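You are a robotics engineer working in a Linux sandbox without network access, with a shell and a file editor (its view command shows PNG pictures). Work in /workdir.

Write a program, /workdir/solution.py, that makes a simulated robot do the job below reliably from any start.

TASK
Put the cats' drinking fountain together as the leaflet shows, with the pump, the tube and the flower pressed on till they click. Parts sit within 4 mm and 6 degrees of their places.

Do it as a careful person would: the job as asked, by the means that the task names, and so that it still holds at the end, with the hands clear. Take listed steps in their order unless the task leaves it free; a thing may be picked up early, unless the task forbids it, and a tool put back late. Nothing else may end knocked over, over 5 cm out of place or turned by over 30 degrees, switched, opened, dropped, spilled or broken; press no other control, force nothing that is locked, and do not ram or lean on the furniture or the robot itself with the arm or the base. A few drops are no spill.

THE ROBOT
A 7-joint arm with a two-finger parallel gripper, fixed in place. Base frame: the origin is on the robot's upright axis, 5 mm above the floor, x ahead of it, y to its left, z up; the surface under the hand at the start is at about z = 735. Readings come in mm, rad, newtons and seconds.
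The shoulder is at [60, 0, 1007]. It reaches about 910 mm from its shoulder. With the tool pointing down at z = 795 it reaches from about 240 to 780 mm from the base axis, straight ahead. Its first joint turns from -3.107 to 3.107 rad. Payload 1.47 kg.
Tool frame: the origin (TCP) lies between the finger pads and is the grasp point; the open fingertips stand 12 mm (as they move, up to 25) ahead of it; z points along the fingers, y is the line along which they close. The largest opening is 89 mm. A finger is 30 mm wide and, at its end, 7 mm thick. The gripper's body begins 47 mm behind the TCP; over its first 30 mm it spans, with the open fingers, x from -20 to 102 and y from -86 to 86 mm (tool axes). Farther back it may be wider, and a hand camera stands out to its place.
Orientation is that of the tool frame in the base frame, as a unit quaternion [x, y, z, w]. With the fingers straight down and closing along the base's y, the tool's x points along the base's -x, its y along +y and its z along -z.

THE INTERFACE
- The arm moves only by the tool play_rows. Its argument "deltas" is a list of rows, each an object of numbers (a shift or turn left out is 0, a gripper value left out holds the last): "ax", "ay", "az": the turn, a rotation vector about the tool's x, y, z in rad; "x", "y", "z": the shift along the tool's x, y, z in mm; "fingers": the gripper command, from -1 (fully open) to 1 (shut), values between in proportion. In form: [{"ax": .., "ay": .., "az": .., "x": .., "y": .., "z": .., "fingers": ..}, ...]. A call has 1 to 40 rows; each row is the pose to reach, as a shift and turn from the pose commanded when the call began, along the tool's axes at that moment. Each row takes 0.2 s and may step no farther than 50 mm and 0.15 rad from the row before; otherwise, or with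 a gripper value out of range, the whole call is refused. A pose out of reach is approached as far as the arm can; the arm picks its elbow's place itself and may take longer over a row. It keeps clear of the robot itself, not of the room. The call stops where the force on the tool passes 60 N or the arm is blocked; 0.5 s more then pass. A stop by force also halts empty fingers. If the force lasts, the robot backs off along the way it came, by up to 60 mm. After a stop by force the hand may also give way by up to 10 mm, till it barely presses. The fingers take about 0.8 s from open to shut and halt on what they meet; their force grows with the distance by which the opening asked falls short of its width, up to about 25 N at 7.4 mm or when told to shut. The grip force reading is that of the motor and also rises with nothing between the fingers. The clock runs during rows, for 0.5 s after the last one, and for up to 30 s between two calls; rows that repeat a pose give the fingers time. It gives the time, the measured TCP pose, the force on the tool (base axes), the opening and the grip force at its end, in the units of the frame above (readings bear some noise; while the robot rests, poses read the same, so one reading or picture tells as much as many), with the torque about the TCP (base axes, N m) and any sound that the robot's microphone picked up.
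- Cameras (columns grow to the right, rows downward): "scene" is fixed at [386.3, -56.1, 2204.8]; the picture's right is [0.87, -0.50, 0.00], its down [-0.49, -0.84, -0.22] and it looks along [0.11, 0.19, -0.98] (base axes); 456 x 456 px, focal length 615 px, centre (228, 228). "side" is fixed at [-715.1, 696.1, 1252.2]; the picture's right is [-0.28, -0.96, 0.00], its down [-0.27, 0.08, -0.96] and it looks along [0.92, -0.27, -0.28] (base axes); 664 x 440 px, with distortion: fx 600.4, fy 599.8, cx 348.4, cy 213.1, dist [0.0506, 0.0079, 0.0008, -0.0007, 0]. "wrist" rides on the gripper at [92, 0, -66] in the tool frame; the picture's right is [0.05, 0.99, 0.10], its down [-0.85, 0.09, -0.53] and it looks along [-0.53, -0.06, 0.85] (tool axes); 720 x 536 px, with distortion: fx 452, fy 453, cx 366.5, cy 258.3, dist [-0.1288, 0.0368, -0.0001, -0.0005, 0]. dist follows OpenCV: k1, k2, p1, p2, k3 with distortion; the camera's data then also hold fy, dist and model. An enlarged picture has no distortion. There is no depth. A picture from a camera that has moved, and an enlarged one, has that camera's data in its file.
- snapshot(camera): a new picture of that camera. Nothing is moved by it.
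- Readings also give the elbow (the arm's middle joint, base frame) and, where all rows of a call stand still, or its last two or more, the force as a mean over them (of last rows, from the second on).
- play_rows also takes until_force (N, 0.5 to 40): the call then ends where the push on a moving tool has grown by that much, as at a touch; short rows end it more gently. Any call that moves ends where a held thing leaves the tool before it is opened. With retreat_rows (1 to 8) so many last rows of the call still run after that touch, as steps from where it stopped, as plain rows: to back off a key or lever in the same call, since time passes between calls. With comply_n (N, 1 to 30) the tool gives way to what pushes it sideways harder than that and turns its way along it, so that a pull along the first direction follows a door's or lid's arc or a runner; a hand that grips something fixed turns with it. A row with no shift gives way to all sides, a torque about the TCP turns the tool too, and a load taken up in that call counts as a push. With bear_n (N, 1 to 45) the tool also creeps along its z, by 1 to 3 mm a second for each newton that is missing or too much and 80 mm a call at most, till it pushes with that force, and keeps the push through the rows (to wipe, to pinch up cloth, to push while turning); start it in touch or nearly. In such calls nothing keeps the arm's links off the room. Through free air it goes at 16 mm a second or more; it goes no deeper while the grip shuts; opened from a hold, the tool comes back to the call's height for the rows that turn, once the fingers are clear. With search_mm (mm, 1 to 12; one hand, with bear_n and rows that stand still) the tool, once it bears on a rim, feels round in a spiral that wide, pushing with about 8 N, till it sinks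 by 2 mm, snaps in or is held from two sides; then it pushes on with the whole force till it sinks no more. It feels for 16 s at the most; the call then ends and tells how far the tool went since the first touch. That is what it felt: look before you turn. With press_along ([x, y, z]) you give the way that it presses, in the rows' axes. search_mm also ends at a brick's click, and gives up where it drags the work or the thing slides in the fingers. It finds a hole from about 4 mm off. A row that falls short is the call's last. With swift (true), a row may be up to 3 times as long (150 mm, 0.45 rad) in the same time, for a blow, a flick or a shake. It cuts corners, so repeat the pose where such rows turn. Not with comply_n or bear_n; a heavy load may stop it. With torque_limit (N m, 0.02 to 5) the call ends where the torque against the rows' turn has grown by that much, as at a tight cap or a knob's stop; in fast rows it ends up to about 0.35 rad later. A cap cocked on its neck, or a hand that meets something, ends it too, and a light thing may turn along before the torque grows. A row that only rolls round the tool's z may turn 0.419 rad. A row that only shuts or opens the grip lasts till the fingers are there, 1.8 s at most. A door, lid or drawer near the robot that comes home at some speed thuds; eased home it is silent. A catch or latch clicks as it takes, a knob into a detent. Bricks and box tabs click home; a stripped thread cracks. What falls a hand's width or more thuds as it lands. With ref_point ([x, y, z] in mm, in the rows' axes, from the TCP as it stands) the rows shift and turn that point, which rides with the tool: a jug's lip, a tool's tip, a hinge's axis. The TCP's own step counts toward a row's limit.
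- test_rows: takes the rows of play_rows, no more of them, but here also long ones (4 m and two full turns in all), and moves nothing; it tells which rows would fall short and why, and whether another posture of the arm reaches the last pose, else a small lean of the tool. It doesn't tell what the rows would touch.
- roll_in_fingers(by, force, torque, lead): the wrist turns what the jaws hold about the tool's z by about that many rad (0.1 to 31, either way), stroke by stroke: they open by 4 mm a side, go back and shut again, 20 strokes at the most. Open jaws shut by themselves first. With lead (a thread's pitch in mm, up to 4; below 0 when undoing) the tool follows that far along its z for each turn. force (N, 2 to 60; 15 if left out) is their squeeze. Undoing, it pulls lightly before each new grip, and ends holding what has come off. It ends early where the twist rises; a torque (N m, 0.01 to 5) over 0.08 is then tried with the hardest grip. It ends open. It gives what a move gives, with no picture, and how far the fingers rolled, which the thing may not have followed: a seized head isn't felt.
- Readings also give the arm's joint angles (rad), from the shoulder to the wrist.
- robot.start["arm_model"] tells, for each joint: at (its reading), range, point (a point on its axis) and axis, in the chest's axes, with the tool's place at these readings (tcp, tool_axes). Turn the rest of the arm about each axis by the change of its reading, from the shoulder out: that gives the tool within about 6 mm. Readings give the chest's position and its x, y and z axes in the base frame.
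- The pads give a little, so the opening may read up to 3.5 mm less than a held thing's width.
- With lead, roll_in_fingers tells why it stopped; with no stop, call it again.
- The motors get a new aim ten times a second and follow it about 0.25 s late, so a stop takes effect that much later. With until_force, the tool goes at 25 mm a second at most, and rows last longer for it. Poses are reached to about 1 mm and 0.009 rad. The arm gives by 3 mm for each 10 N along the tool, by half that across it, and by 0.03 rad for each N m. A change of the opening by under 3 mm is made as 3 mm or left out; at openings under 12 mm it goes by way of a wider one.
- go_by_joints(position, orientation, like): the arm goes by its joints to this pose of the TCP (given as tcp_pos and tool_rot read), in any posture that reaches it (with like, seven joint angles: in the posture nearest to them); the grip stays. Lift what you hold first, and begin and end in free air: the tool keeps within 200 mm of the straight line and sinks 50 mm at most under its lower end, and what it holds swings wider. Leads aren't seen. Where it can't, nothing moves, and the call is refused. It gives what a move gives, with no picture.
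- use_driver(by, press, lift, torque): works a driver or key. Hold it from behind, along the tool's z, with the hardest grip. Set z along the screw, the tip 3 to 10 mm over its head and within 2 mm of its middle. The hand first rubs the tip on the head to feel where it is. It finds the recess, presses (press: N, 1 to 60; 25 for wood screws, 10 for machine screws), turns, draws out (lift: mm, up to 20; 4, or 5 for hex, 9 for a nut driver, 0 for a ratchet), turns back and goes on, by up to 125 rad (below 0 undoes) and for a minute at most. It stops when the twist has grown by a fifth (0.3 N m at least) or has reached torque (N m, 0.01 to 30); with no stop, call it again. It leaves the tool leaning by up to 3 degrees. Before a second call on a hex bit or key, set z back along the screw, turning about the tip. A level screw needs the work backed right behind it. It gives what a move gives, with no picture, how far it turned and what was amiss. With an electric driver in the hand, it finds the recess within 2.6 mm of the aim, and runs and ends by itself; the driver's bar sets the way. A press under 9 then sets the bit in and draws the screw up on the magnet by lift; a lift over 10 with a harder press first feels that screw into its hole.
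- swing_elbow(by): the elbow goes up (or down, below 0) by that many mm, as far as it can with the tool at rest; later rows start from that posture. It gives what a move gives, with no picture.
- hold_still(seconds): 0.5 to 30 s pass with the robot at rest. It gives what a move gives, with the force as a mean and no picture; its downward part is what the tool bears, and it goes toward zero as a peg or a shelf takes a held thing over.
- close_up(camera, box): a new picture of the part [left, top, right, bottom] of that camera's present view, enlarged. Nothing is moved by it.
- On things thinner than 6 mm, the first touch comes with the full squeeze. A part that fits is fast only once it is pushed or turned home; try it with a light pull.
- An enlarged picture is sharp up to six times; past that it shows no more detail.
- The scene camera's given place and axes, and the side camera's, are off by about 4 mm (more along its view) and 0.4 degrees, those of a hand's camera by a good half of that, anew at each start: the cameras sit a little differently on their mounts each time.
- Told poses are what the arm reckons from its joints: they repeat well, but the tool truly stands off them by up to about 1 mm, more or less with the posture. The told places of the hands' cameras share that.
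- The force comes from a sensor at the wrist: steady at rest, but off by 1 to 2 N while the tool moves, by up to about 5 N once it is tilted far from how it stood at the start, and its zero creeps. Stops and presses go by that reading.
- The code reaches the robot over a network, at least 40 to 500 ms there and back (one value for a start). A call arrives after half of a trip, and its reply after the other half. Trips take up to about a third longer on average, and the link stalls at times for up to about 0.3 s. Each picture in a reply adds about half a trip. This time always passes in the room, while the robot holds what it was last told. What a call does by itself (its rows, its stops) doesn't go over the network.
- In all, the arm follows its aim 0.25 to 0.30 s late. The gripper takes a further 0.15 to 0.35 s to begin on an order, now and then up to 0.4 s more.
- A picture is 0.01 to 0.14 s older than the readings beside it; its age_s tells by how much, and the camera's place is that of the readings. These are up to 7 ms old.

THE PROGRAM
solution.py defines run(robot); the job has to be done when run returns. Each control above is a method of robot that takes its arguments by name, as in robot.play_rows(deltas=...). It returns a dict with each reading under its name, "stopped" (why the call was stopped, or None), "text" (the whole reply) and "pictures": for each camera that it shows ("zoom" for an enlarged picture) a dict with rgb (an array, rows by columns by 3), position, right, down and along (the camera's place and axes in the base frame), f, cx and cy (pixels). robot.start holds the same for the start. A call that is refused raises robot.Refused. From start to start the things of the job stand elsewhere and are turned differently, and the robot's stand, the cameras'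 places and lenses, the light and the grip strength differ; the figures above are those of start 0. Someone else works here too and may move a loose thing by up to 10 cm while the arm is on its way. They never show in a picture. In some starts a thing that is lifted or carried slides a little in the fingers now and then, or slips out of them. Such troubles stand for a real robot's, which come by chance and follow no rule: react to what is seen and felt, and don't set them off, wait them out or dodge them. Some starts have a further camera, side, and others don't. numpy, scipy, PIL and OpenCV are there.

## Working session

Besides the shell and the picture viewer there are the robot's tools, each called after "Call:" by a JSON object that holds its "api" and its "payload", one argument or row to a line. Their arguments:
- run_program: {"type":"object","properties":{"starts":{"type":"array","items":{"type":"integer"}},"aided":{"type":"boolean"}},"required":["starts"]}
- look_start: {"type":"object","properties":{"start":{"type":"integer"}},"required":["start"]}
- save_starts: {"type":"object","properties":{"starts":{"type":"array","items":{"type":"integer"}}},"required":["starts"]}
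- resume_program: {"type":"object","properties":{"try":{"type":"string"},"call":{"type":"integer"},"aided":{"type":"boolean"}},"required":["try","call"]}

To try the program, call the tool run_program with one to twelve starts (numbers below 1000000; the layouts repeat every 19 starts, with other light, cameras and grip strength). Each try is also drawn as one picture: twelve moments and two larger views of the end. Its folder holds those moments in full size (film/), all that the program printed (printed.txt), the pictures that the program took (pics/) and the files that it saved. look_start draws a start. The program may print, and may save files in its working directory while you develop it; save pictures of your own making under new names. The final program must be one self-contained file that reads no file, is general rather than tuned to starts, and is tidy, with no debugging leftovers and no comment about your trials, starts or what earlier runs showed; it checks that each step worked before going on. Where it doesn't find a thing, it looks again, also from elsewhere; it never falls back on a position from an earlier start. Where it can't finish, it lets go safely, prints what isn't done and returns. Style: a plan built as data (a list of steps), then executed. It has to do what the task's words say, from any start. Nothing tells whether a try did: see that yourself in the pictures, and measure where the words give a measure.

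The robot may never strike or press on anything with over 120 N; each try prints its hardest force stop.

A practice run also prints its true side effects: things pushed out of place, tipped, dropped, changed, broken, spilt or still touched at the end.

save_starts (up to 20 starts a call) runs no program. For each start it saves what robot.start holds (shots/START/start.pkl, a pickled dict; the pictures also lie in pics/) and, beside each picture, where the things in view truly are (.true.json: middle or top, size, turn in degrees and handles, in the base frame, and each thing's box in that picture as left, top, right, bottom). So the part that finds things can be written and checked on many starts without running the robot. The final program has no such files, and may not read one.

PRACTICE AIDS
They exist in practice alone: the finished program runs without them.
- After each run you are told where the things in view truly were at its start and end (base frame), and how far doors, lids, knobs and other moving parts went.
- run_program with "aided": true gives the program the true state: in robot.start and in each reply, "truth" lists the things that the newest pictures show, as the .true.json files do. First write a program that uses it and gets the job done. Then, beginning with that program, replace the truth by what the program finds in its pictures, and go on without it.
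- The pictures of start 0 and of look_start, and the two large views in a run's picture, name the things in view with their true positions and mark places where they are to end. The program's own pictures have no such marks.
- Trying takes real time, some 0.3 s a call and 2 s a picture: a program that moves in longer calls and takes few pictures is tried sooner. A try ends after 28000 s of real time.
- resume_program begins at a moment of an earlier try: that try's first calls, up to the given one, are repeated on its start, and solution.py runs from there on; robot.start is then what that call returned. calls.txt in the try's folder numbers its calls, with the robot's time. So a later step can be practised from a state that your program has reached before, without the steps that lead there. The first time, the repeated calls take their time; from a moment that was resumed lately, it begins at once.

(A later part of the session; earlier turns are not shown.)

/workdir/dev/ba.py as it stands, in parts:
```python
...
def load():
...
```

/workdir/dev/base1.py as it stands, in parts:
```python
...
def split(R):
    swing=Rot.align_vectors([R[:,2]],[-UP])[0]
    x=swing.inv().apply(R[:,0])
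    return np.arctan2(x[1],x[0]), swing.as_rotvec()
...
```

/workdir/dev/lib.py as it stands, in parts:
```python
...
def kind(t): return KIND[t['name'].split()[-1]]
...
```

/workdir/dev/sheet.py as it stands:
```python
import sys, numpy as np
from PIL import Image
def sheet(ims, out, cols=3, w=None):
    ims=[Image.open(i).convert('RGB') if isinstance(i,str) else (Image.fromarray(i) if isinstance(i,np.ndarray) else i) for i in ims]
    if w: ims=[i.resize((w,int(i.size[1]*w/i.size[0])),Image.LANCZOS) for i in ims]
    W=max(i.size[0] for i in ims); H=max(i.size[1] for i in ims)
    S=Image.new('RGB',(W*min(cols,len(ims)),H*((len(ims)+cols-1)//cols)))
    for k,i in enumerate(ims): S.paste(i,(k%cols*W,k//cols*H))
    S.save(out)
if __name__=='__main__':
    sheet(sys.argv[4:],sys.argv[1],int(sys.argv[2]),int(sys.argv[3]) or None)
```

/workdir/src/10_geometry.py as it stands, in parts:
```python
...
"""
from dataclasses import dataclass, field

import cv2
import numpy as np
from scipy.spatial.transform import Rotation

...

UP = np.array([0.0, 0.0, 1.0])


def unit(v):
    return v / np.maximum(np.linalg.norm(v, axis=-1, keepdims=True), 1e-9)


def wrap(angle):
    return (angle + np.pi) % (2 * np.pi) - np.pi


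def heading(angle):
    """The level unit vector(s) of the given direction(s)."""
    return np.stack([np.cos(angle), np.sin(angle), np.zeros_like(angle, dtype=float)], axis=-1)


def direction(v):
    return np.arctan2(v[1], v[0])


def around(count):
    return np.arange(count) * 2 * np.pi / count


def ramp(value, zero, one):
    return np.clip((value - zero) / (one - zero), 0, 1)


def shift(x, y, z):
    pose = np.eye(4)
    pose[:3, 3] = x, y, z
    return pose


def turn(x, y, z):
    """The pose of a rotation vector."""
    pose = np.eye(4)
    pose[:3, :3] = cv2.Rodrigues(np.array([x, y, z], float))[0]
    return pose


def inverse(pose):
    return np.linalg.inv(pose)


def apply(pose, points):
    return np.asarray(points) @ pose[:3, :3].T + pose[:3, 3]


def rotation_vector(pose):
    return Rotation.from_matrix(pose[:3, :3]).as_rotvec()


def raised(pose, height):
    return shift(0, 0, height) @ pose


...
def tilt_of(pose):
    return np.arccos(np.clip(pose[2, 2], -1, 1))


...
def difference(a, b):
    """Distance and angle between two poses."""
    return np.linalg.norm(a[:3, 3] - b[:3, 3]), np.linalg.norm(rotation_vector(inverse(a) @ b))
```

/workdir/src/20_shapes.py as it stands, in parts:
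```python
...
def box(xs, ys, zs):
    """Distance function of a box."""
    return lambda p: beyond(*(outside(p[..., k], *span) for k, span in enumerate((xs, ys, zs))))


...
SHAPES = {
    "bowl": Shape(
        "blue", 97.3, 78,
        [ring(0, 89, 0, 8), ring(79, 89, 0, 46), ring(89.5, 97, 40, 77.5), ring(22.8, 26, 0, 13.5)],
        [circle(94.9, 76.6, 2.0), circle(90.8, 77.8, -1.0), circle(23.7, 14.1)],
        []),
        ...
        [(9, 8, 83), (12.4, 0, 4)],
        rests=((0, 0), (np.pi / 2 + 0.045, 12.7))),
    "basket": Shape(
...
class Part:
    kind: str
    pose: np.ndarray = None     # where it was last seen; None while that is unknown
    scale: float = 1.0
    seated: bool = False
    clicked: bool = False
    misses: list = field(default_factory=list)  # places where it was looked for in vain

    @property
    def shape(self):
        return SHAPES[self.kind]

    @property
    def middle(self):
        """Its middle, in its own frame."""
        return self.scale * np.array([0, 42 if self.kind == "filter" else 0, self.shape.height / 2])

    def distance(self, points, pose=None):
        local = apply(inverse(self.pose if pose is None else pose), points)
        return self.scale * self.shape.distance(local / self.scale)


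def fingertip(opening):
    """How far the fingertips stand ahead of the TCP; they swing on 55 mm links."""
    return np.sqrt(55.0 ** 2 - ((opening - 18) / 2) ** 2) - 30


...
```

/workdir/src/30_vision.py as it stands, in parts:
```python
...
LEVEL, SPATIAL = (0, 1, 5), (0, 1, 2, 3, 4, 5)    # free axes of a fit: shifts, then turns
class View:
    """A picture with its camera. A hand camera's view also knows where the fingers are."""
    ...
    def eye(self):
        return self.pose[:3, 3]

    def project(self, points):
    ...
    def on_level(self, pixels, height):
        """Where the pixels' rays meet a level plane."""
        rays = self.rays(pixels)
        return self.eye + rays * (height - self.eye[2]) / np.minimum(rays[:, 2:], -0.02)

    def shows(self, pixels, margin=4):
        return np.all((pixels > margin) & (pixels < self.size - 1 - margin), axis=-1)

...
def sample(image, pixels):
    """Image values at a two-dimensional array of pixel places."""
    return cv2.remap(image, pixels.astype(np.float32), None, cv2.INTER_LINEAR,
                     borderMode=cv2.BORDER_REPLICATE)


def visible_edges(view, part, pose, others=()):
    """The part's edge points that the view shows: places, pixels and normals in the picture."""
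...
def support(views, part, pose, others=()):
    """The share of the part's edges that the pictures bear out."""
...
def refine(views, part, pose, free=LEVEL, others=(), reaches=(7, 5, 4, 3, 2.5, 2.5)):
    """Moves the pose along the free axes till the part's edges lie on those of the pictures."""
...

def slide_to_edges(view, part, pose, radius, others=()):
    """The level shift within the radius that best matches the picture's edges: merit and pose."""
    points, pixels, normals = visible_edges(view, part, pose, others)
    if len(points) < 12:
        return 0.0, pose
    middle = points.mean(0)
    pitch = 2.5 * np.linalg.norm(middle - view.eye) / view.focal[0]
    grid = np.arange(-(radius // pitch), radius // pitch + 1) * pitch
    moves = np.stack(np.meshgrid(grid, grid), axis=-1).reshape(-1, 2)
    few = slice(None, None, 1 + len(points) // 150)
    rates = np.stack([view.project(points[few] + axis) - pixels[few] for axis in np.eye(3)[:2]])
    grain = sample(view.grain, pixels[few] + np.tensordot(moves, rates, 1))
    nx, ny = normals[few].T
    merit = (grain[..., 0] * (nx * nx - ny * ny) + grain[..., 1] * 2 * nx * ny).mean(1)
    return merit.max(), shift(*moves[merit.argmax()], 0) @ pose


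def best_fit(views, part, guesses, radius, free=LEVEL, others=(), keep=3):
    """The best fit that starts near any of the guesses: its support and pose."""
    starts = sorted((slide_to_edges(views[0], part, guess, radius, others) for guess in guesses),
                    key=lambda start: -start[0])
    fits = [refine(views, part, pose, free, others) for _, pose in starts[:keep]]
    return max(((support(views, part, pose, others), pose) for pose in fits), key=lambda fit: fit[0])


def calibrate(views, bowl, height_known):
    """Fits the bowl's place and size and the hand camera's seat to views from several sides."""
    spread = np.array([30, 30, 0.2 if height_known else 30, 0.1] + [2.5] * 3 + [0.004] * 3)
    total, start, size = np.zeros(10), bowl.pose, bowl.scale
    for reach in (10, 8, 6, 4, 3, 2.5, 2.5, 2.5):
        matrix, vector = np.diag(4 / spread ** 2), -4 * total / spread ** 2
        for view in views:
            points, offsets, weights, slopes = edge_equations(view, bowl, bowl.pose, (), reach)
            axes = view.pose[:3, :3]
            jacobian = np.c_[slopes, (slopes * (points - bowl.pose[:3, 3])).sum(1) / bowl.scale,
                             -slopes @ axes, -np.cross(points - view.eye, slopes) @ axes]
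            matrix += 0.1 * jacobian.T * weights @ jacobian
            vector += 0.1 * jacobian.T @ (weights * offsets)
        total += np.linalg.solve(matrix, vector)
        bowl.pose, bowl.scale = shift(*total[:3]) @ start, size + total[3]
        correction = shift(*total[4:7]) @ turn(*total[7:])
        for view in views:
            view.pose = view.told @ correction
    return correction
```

```bash
cd /workdir && cat > src/40_survey.py <<'E'
# ---------------------------------------------------------------------------- finding parts from afar

CELL = 2.5      # pitch of the table's map


def grid_of(radius):
    steps = CELL * np.arange(-(radius // CELL), radius // CELL + 1)
    return np.stack(np.broadcast_arrays(steps[None], steps[:, None], 0.0), axis=-1)


def resting_poses(part, place):
    """The poses in which the part can lie with its middle over a place on a level surface."""
    poses = []
    for tilt, height in part.shape.rests:
        period = 2 * np.pi if np.sin(tilt) > 0.1 else part.shape.period
        for yaw in np.arange(0, max(period - 0.01, 0.01), np.pi / 12):
            pose = turn(0, 0, yaw) @ turn(0, tilt, 0)
            poses.append(shift(*place + height * part.scale * UP - apply(pose, part.middle) * FLAT) @ pose)
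    return poses


def outline_gap(part, pose, cells, sight):
    """How far each cell of a level plane lies outside the part's outline, seen along sight."""
    heights = apply(pose, part.hull)[:, 2]
    return np.min([part.distance(cells + sight * (height - cells[..., 2:]) / sight[2], pose)
                   for height in np.arange(heights.min() + 2, heights.max(), 5)], axis=0)


class TableMap:
    """A picture laid flat on the table, with how much each cell looks like each colour of part."""

    def __init__(self, view, centre):
        self.view, self.centre = view, centre
        self.cells = grid_of(660) + centre
        pixels = view.project(self.cells)
        shown = view.shows(pixels)
        red, green, blue = np.moveaxis(np.log(sample(view.rgb, pixels) + 10), -1, 0)
        tones = np.dstack([(red + green + blue) / 3, red - green, (red + green) / 2 - blue])
        near = tones[shown & self.within(centre, 380)]
        near = near[::1 + len(near) // 600]
        alike = np.linalg.norm((near[:, None] - near) / [0.08, 0.025, 0.03], axis=2) < 1
        table_tone = near[alike[alike.sum(1).argmax()]].mean(0)
        lighter, redder, warmer = np.moveaxis(tones - table_tone, -1, 0)
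        blue = ramp(-redder, 0.08, 0.2) * ramp(-redder - warmer, 0.35, 0.6)
        yellow = ramp(warmer, 0.2, 0.5) * ramp(lighter, -1.0, -0.7)
        plain = (1 - blue) * ramp(warmer, 0.5, 0.2)
        neutral = ramp(-warmer - 0.5 * redder, 0.03, 0.1) * plain
        self.likeness = {
            "blue": blue, "yellow": yellow,
            "light": neutral * ramp(lighter, -0.4, -0.2),
            "grey": neutral * ramp(lighter, 0.02, -0.1),
            "dark": plain * ramp(lighter, -0.25, -0.45),
            "black": plain * ramp(lighter, -0.4, -0.75)}
        self.bare = (1 - neutral) * plain * ramp(lighter, -0.7, -0.4) * shown
        self.taken = np.zeros_like(shown)
        self.hidden = ~shown

    def within(self, place, radius):
        return np.linalg.norm((self.cells - place)[..., :2], axis=2) < radius

    def explain(self, part):
        """Marks the cells that a known part covers, so that no other is found there."""
        near = self.within(part.place, 1.3 * part.shape.radius + part.shape.height)
        self.taken[near] |= outline_gap(part, part.pose, self.cells[near], self.view.eye - part.place) < 5

    def search(self, part):
        """How well the part explains the map at best, from 0 to 1, and its pose there."""
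        likeness = np.float32(self.likeness[part.shape.colour] * ~self.taken * ~self.hidden)
        surround = np.float32(np.where(self.taken, 0.8, self.bare * (1 - likeness)))
        allowed = ~np.any([self.hidden] + [self.within(miss, 25) for miss in part.misses], axis=0)
        patch = grid_of(1.2 * part.shape.radius + 0.6 * part.shape.height + 10)
        sight = self.view.eye - self.centre
        best = 0.0, None
        for pose in resting_poses(part, np.zeros(3)):
            gaps = outline_gap(part, pose, patch, sight)
            inside, rim = gaps < 0.5, (gaps > 4) & (gaps < 10 + 0.1 * part.shape.radius)
            merit = (cv2.filter2D(likeness, -1, np.float32(inside / (inside.sum() + 40)))
                     * cv2.filter2D(surround, -1, np.float32(rim / rim.sum())) * allowed)
            if merit.max() > best[0]:
                cell = self.cells[np.unravel_index(merit.argmax(), merit.shape)]
                ray = self.view.eye - cell
                parallax = apply(pose, part.middle)[2] * (ray / ray[2] - sight / sight[2])
                best = float(merit.max()), shift(*cell + parallax) @ pose
        return best


E
python3 - <<'E'
s=open('/workdir/src/10_geometry.py').read()
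s=s.replace("UP = np.array([0.0, 0.0, 1.0])\n","UP = np.array([0.0, 0.0, 1.0])\nFLAT = np.array([1.0, 1.0, 0.0])\n")
open('/workdir/src/10_geometry.py','w').write(s)
s=open('/workdir/src/20_shapes.py').read()
s=s.replace('''    def distance(self, points, pose=None):''','''    @property
    def place(self):
        return apply(self.pose, self.middle)

    @property
    def hull(self):
        """Points round its foot and its top that enclose it, in its own frame."""
        angles = np.linspace(0, np.pi, 13) if self.kind == "filter" else around(24)
        return self.scale * np.vstack([self.shape.radius * heading(angles) + height * UP
                                       for height in (0, self.shape.height)])

    def distance(self, points, pose=None):''')
open('/workdir/src/20_shapes.py','w').write(s)
E
cat > dev/t2.py <<'E'
from lib import *
import json
ims=[]
def test(name,pic,TT):
    v=View(pic); c=v.on_level([v.size/2],738)[0]
    t0=time.time(); m=TableMap(v,c); out=[]
    s=[t for t in TT if kind(t)=='bowl']; s=s[0]['size'][0]/194.6 if s else 1; off=0
    for k in 'bowl dish basket filter filter flower sponge pump tube'.split():
        p=Part(k,scale=1 if k=='bowl' else s); q,p.pose=m.search(p)
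        if k=='bowl':
            fits=[(*slide_to_edges(v,Part(k,scale=sc),p.pose,30),sc) for sc in np.arange(.88,1.13,.02)]
            _,p.pose,p.scale=max(fits,key=lambda f:f[0]); out.append('s%.2f'%(p.scale/s))
        p.pose=refine([v],p,p.pose,reaches=(4,3,2))
        m.explain(p)
        mid=p.place; T=[t for t in TT if kind(t)==k]
        if not T: out.append(f'{k[:4]} {q:.2f} hidden'); continue
        t=min(T,key=lambda t:np.linalg.norm(t['centre']-mid)); e=(mid-t['centre']-off)[:2]
        if k=='bowl': off=np.r_[e,0]
        out.append(f'{k[:4]} {q:.2f} {np.linalg.norm(e):.0f}'+('L' if tilt_of(p.pose)>.2 else ''))
    print(name,' | '.join(out),np.array([m.search(Part(k))[0] for k in SHAPES]))
    ims.append(np.uint8(255*np.dstack([m.bare,m.likeness['grey'],m.taken])))
for d in sorted(glob.glob('runs/009*')):
    L=pickle.load(open(d+'/log.pkl','rb')); test(d[-2:],L[0]['pic'],L[0]['truth'])
sheet(ims,'pics/a.png',6,300)
E
python3 dev/t2.py
```

```text
19 s0.99 | bowl 0.72 5 | dish 0.92 0 | bask 0.92 1 | filt 0.92 1 | filt 0.76 2 | flow 0.62 1 | spon 0.58 1 | pump 0.79 1 | tube 0.74 2L [0.05 0.45 0.09 0.4  0.34 0.59 0.35 0.07]
20 s1.00 | bowl 0.49 9 | dish 0.92 3 | bask 0.94 1 | filt 0.89 0 | filt 0.86 1 | flow 0.49 8L | spon 0.61 1 | pump 0.75 4L | tube 0.78 2L [0.07 0.53 0.11 0.41 0.36 0.44 0.36 0.05]
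21 s1.00 | bowl 0.71 7 | dish 0.89 4 | bask 0.92 4 | filt 0.91 5 | filt 0.86 4 | flow 0.66 7L | spon 0.56 3 | pump 0.74 4 | tube 0.68 5L [0.06 0.72 0.08 0.44 0.35 0.61 0.37 0.02]
22 s1.01 | bowl 0.88 3 | dish 0.95 5 | bask 0.84 7 | filt 0.87 4 | filt 0.86 5 | flow 0.63 4L | spon 0.65 2 | pump 0.74 3 | tube 0.80 4L [0.05 0.34 0.11 0.37 0.33 0.43 0.36 0.07]
23 s0.99 | bowl 0.63 5 | dish 0.93 2 | bask 0.87 2 | filt 0.90 3 | filt 0.87 2 | flow 0.64 7L | spon 0.67 1 | pump 0.77 1 | tube 0.77 1L [0.06 0.55 0.14 0.3  0.33 0.59 0.26 0.11]
24 s0.99 | bowl 0.82 6 | dish 0.95 2 | bask 0.88 5 | filt 0.86 5 | filt 0.84 1 | flow 0.68 5L | spon 0.61 1 | pump 0.73 2 | tube 0.66 1L [0.12 0.32 0.12 0.39 0.38 0.47 0.35 0.02]
25 s1.00 | bowl 0.44 8 | dish 0.95 3 | bask 0.81 1 | filt 0.91 3 | filt 0.84 3 | flow 0.73 2L | spon 0.59 2 | pump 0.76 2 | tube 0.83 2L [0.04 0.52 0.1  0.42 0.35 0.61 0.39 0.04]
26 s1.03 | bowl 0.45 5 | dish 0.93 8 | bask 0.85 2 | filt 0.92 1 | filt 0.90 8 | flow 0.69 5 | spon 0.71 4 | pump 0.75 2 | tube 0.73 2L [0.06 0.51 0.12 0.39 0.33 0.47 0.38 0.02]
27 s0.99 | bowl 0.84 8 | dish 0.94 1 | bask 0.72 3 | filt 0.92 3 | filt 0.90 3 | flow 0.69 7L | spon 0.64 2 | pump 0.76 1 | tube 0.81 2L [0.09 0.44 0.14 0.4  0.24 0.5  0.35 0.08]
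28 s1.01 | bowl 0.72 1 | dish 0.90 4 | bask 0.85 3 | filt 0.87 3 | filt 0.86 2 | flow 0.59 3 | spon 0.52 3 | pump 0.73 3 | tube 0.77 1L [0.05 0.46 0.08 0.42 0.31 0.48 0.35 0.04]
34 s1.01 | bowl 0.49 8 | dish 0.96 3 | bask 0.96 1 | filt 0.93 4 | filt 0.90 3 | flow 0.73 7L | spon 0.66 1 | pump 0.73 2L | tube 0.69 3L [0.06 0.52 0.11 0.43 0.31 0.52 0.37 0.07]
35 s1.00 | bowl 0.91 8 | dish 0.93 1 | bask 0.88 3 | filt 0.88 4 | filt 0.88 1 | flow 0.74 4L | spon 0.60 1 | pump 0.72 0 | tube 0.53 2 [0.1  0.29 0.11 0.39 0.38 0.46 0.33 0.03]
```

View /workdir/pics/a.png

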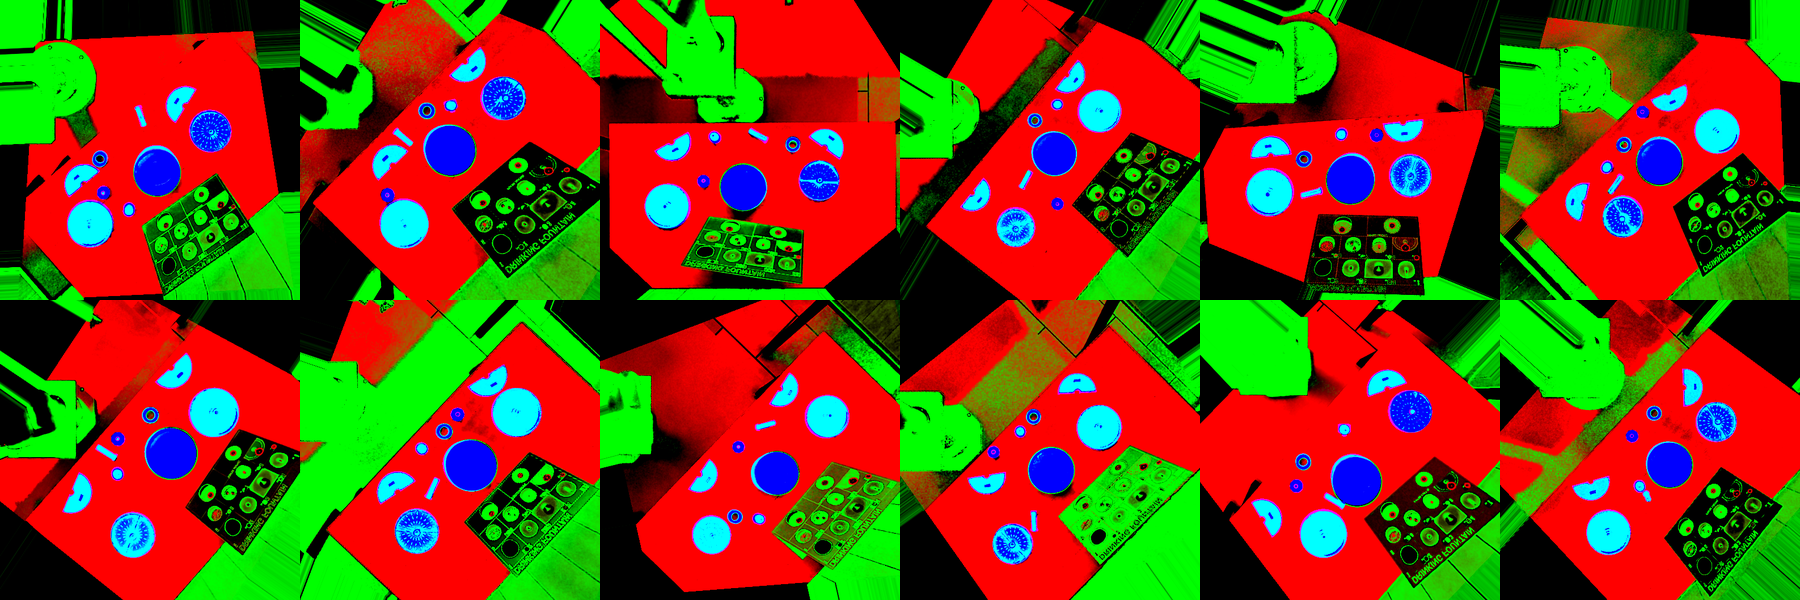

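```bash
cd /workdir && python3 - <<'E'
s=open('src/40_survey.py').read()
s=s.replace('''                     * cv2.filter2D(surround, -1, np.float32(rim / rim.sum())) * allowed)
''','''                     * ramp(cv2.filter2D(surround, -1, np.float32(rim / rim.sum())), 0.25, 0.95) * allowed)
            merit *= 1.0 if np.isclose(tilt_of(pose), part.shape.rests[0][0]) else 0.85
''')
open('src/40_survey.py','w').write(s)
s=open('src/20_shapes.py').read()
s=s.replace("rests=((0, 0), (np.pi / 2 + 0.045, 12.7))","rests=((np.pi / 2 + 0.045, 12.6), (0, 0))")
a=s.index("def fingertip(opening)")
s=s[:a]
open('src/20_shapes.py','w').write(s)
s=open('src/30_vision.py').read()
a=s.index("def slide_to_edges"); b=s.index("def calibrate")
s=s[:a]+'''def slide_to_edges(view, part, pose, radius, others=()):
    """The level shifts within the radius that best match the picture's edges: merits and poses."""
    points, pixels, normals = visible_edges(view, part, pose, others)
    if len(points) < 12:
        return [(0.0, pose)]
    pitch = 2 * np.linalg.norm(points.mean(0) - view.eye) / view.focal[0]
    grid = np.arange(-(radius // pitch), radius // pitch + 1) * pitch
    moves = np.stack(np.meshgrid(grid, grid), axis=-1).reshape(-1, 2)
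    few = slice(None, None, 1 + len(points) // 150)
    rates = np.stack([view.project(points[few] + axis) - pixels[few] for axis in np.eye(3)[:2]])
    grain = sample(view.grain, pixels[few] + np.tensordot(moves, rates, 1))
    nx, ny = normals[few].T
    merit = (grain[..., 0] * (nx * nx - ny * ny) + grain[..., 1] * 2 * nx * ny).mean(1)
    peaks = []
    for _ in range(4):
        best = moves[merit.argmax()]
        peaks.append((merit.max(), shift(*best, 0) @ pose))
        merit[np.linalg.norm(moves - best, axis=1) < 3 * pitch] = -1
    return peaks


def best_fit(views, part, guesses, radius, free=LEVEL, others=(), keep=6):
    """The best fit that starts near any of the guesses: its support and pose."""
    starts = sorted((peak for guess in guesses for peak in slide_to_edges(views[0], part, guess, radius, others)),
                    key=first, reverse=True)
    fits = [refine(views, part, pose, free, others) for _, pose in starts[:keep]]
    return max(((support(views, part, pose, others), pose) for pose in fits), key=first)


def fit_size(view, part, radius):
    """Sets the part's place and scale to the best match of its outline; gives that match's merit."""
    sizes = np.arange(0.84, 1.17, 0.015)
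    merit, part.pose, part.scale = max(
        ((*slide_to_edges(view, Part(part.kind, scale=size), part.pose, radius)[0], size) for size in sizes),
        key=first)
    return merit


'''+s[b:]
s=s.replace("def calibrate(views, bowl, height_known):","def calibrate(views, bowl):").replace("0.2 if height_known else 30","0.2")
open('src/30_vision.py','w').write(s)
s=open('src/10_geometry.py').read()
s=s.replace("from dataclasses import dataclass, field\n","from dataclasses import dataclass, field\nfrom functools import lru_cache\nfrom itertools import product\nfrom operator import itemgetter\n")
s=s.replace("FLAT = np.array([1.0, 1.0, 0.0])\n","FLAT = np.array([1.0, 1.0, 0.0])\nfirst = itemgetter(0)\n")
open('src/10_geometry.py','w').write(s)
E
cat > src/25_robot.py <<'E'
# ---------------------------------------------------------------------------- the robot's shape

SHOULDER = np.array([60.0, 0.0, 1007.0])
UPPER_ARM, FOREARM, FOREARM_KINK, WRIST_OFFSET, HAND_LENGTH = 297.7, 351.2, 0.2225, 76.0, 247.0
WIDE_OPEN = 89.0


def azimuth(place):
    return direction(place - SHOULDER)


def stretch(place):
    return np.linalg.norm((place - SHOULDER) * FLAT, axis=-1)


def pointing_down(yaw, lean=0.0):
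    """The tool's orientation with the camera toward yaw and the fingers leaning that way."""
    return turn(0, 0, yaw) @ turn(0, -lean, 0) @ turn(np.pi, 0, 0)


def fingertip(opening):
    """How far the fingertips stand ahead of the TCP; they swing on 55 mm links."""
    return np.sqrt(55.0 ** 2 - ((opening - 18) / 2) ** 2) - 30


def finger_boxes(opening):
    """Pads, fingers and knuckles as (x, y, z) spans in the tool frame."""
    half, tip = opening / 2, fingertip(opening)
    pieces = ((15, 0, 7.5, 0, 17), (15, 0, 14, 17, 40), (18, 3, 24, 40, 52), (18, 3, 34, 52, 70),
              (18, 20, 48, 70, 110))
    return [((-x, x), sorted((side * (half + near), side * (half + far))), (tip - back, tip - front))
            for x, near, far, front, back in pieces for side in (-1, 1)]


def skin(spans, spacing):
    """Points over the faces of a box."""
    axes = [np.linspace(low, high, 2 + int((high - low) / spacing)) for low, high in spans]
    points = np.stack(np.meshgrid(*axes), axis=-1).reshape(-1, 3)
    return points[np.any((points == points.min(0)) | (points == points.max(0)), axis=1)]


@lru_cache(maxsize=None)
def hand_skin(opening):
    palm, body, bracket = ((-21, 21), (-30, 30), (-77, -46)), ((-44, 44), (-55, 55), (-150, -77)), \
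        ((40, 112), (-22, 22), (-150, -90))
    return np.vstack([skin(spans, 5.5) for spans in finger_boxes(opening)]
                     + [skin(spans, 9) for spans in (palm, body, bracket)])


CAMERA_SKIN = skin(((-48, 48), (-15, 15), (-29, 3)), 8)


def posture(tools):
    """For tool poses: the strain on the arm (infinite if out of reach), the wrist and the forearm's axis."""
    fingers, camera_side = tools[..., :3, 2], tools[..., :3, 0]
    heel = tools[..., :3, 3] - HAND_LENGTH * fingers - SHOULDER
    forearm = unit(heel * FLAT)
    for _ in range(5):
        offset = unit(forearm - dot(forearm, fingers)[..., None] * fingers)
        wrist = heel - WRIST_OFFSET * offset
        span, outward = np.linalg.norm(wrist, axis=-1), unit(wrist * FLAT)
        corner = np.arccos(np.clip((span ** 2 + FOREARM ** 2 - UPPER_ARM ** 2) / (2 * span * FOREARM), -1, 1))
        pitch = (np.arcsin(wrist[..., 2] / span) - corner - FOREARM_KINK)[..., None]
        forearm, under = outward * np.cos(pitch) + UP * np.sin(pitch), outward * np.sin(pitch) - UP * np.cos(pitch)
    bend = np.arccos(np.clip(dot(forearm, fingers), -1, 1))
    twist = np.abs(np.arctan2(dot(np.cross(forearm, under), fingers), dot(under, fingers)))
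    roll = np.arccos(np.clip(dot(offset, camera_side), -1, 1))
    strain = (ramp(span, 600, 643) ** 2 + ramp(span, 340, 250) ** 2 + ramp(bend, 0.6, 0.25) ** 2
              + 0.2 * twist ** 2 + 0.06 * roll ** 2)
    reached = (250 < span) & (span < 643) & (bend > 0.25) & (twist < 1.6) & (roll < 2.6)
    return np.where(reached, strain, np.inf), wrist + SHOULDER, forearm


E
python3 - <<'E'
s=open('/workdir/src/10_geometry.py').read()
s=s.replace('''def wrap(angle):''','''def dot(a, b):
    return (a * b).sum(-1)


def wrap(angle):''')
open('/workdir/src/10_geometry.py','w').write(s)
E
cat > src/50_arm.py <<'E'
# ---------------------------------------------------------------------------- moving the arm


class Trouble(Exception):
    """A step did not go as planned."""


class Arm:
    """Moves the tool through poses of the base frame."""

    def __init__(self, robot):
        self.robot, self.reading = robot, robot.start
        self.aim = self.pose    # the pose last commanded, from which rows are counted
        self.clicks = 0

    @property
    def pose(self):
        return shift(*self.reading["tcp_pos"]) @ turn(*Rotation.from_quat(self.reading["tool_rot"]).as_rotvec())

    @property
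    def opening(self):
        return float(np.clip(self.reading["gripper_width"], 0, WIDE_OPEN))

    @property
    def force(self):
        return np.array(self.reading["wrist_force"], float)

    def play(self, poses, opening=None, **options):
        """Goes through the poses; gives the reason if it was stopped on the way."""
        for start in range(0, len(poses), 40):
            batch = poses[start:start + 40]
            steps = [inverse(self.aim) @ pose for pose in batch]
            rows = [dict(zip(("x", "y", "z", "ax", "ay", "az"), map(float, (*step[:3, 3], *rotation_vector(step)))))
                    for step in steps]
            if opening is not None:
                rows[0]["fingers"] = float(np.clip(1 - 2 * opening / WIDE_OPEN, -1, 1))
            self.reading = self.robot.play_rows(deltas=rows, **options)
            self.clicks += any(sound in str(self.reading.get("heard")) for sound in ("snap", "click"))
            stopped, reached = self.reading["stopped"], self.pose
            gap, angle = difference(batch[-1], reached)
            if not stopped and gap < 3 and angle < 0.03:
                self.aim = shift(*0.25 * (reached - batch[-1])[:3, 3]) @ batch[-1]
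            elif angle < 0.015:
                self.aim = shift(*(reached - batch[-1])[:3, 3]) @ batch[-1]
            else:
                self.aim = reached
            if stopped or gap > 8:
                return stopped or "the arm fell short"
        return None

    def straight(self, goal, step):
        gap, angle = difference(self.aim, goal)
        count = int(max(gap / step, angle / 0.13)) + 1
        way, rotation = (goal - self.aim)[:3, 3], rotation_vector(inverse(self.aim) @ goal)
        return [shift(*way * k) @ self.aim @ turn(*rotation * k) for k in np.arange(1, count + 1) / count]

    def follow(self, poses, opening=None):
        stopped = self.play(poses, opening)
        if stopped:
            raise Trouble(f"a move was stopped: {stopped}")

    def move(self, goal, step=35):
        self.follow(self.straight(goal, step))

    def feel(self, goal, force=4.0, step=2.0):
        """Moves gently toward the goal; tells whether it touched something first."""
        return self.play(self.straight(goal, step), until_force=force) is not None

    def grip(self, opening):
        self.play([self.aim], opening)

    def arc(self, start, goal):
        """Poses that swing round the shoulder from start to goal without winding up the wrist."""
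        def polar(pose):
            bearing = azimuth(pose[:3, 3])
            local = turn(0, 0, -bearing) @ pose
            lean = swing(-UP, local[:3, 2])
            roll = direction((turn(*-lean) @ local)[:3, 0])
            return np.r_[stretch(pose[:3, 3]), bearing, pose[2, 3], roll, lean]

        def between(share):
            reach, bearing, height, roll, *lean = here + share * (there - here)
            return (shift(*SHOULDER * FLAT) @ turn(0, 0, bearing) @ shift(reach, 0, height)
                    @ turn(*lean) @ pointing_down(roll))

        here, there = polar(start), polar(goal)
        wrist_roll = self.reading["joint angles"][6]
        here[3] = wrap(here[3] + wrist_roll) - wrist_roll
        coarse = [between(share) for share in np.linspace(0, 1, 11)]
        count = int(10 * np.max([np.divide(difference(a, b), (35, 0.13)) for a, b in zip(coarse, coarse[1:])])) + 1
        return [between(share) for share in np.linspace(0, 1, count + 1)]


E
python3 - <<'E'
s=open('/workdir/src/10_geometry.py').read()
s=s.replace('''def raised(pose, height):''','''def swing(a, b):
    """The rotation vector that takes one unit vector to another the shortest way."""
    axis = np.cross(a, b)
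    return unit(axis) * np.arctan2(np.linalg.norm(axis), a @ b)


def raised(pose, height):''')
open('/workdir/src/10_geometry.py','w').write(s)
E
grep -h "stop\|ended\|push" runs/00[456]_start12/printed.txt | cut -c1-260 | head -8; grep -h -B6 -A2 snap runs/005_start12/printed.txt | cut -c1-160 | head -24
```

```text
  t 32.4 23 [606.7, 156.0, 773.0] F [0.1, -0.2, 0.2] T [0.03, 0.0, 0.0] w 44.0 27.4 stopped in row 18: the force on the tool changed by as much as was asked; the commanded pose now lies on the row's line, as far along as the tool got ["stopped in row 18: the f
  t 34.9 4 [607.3, 156.1, 771.7] F [0.0, 0.1, 0.6] T [0.02, 0.01, 0.01] w 44.0 28.2 stopped in row 4: it sank and bears again, or is held from two sides; the commanded pose is now the measured one ['the tool went since the first touch: [-0.3, -0.1, -0.8]', 'he
dict_keys(['stopped', 'text', 't', 'tcp_pos', 'tool_rot', 'wrist_force', 'mean force', 'wrist_torque', 'gripper_width', 'finger_force', 'joint angles', 'elbow', "joints allow a turn about the tool's z of", 'the tool went since the first touch', 'chest position
  t 57.3 28 [607.4, 156.5, 776.4] F [0.0, -0.3, 0.5] T [0.03, 0.01, 0.0] w 57.9 10.2 stopped in row 22: the force on the tool changed by as much as was asked; the commanded pose now lies on the row's line, as far along as the tool got ["stopped in row 22: the 
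  t 97.9 15 [605.7, 137.3, 849.5] F [0.0, -0.4, 0.7] T [0.06, 0.03, 0.03] w 18.4 27.8 stopped in row 12: the force on the tool changed by as much as was asked; the commanded po 
  t 147.4 13 [606.1, 154.5, 810.3] F [0.2, -0.5, 0.7] T [-0.02, 0.0, -0.03] w 30.1 28.2 stopped in row 5: the force on the tool changed by as much as was asked; the commanded pos 
  t 157.2 14 [606.5, 154.6, 880.4] F [0.0, -0.3, 0.5] T [0.06, 0.0, 0.01] w 0.0 22.7 stopped in row 9: the force on the tool changed by as much as was asked; the commanded pos 
  t 186.4 23 [592.1, 200.4, 822.5] F [-0.3, -0.1, 0.9] T [0.0, 0.01, 0.0] w 12.0 28.3 stopped in row 18: the force on the tool changed by as much as was asked; the commanded po 
```

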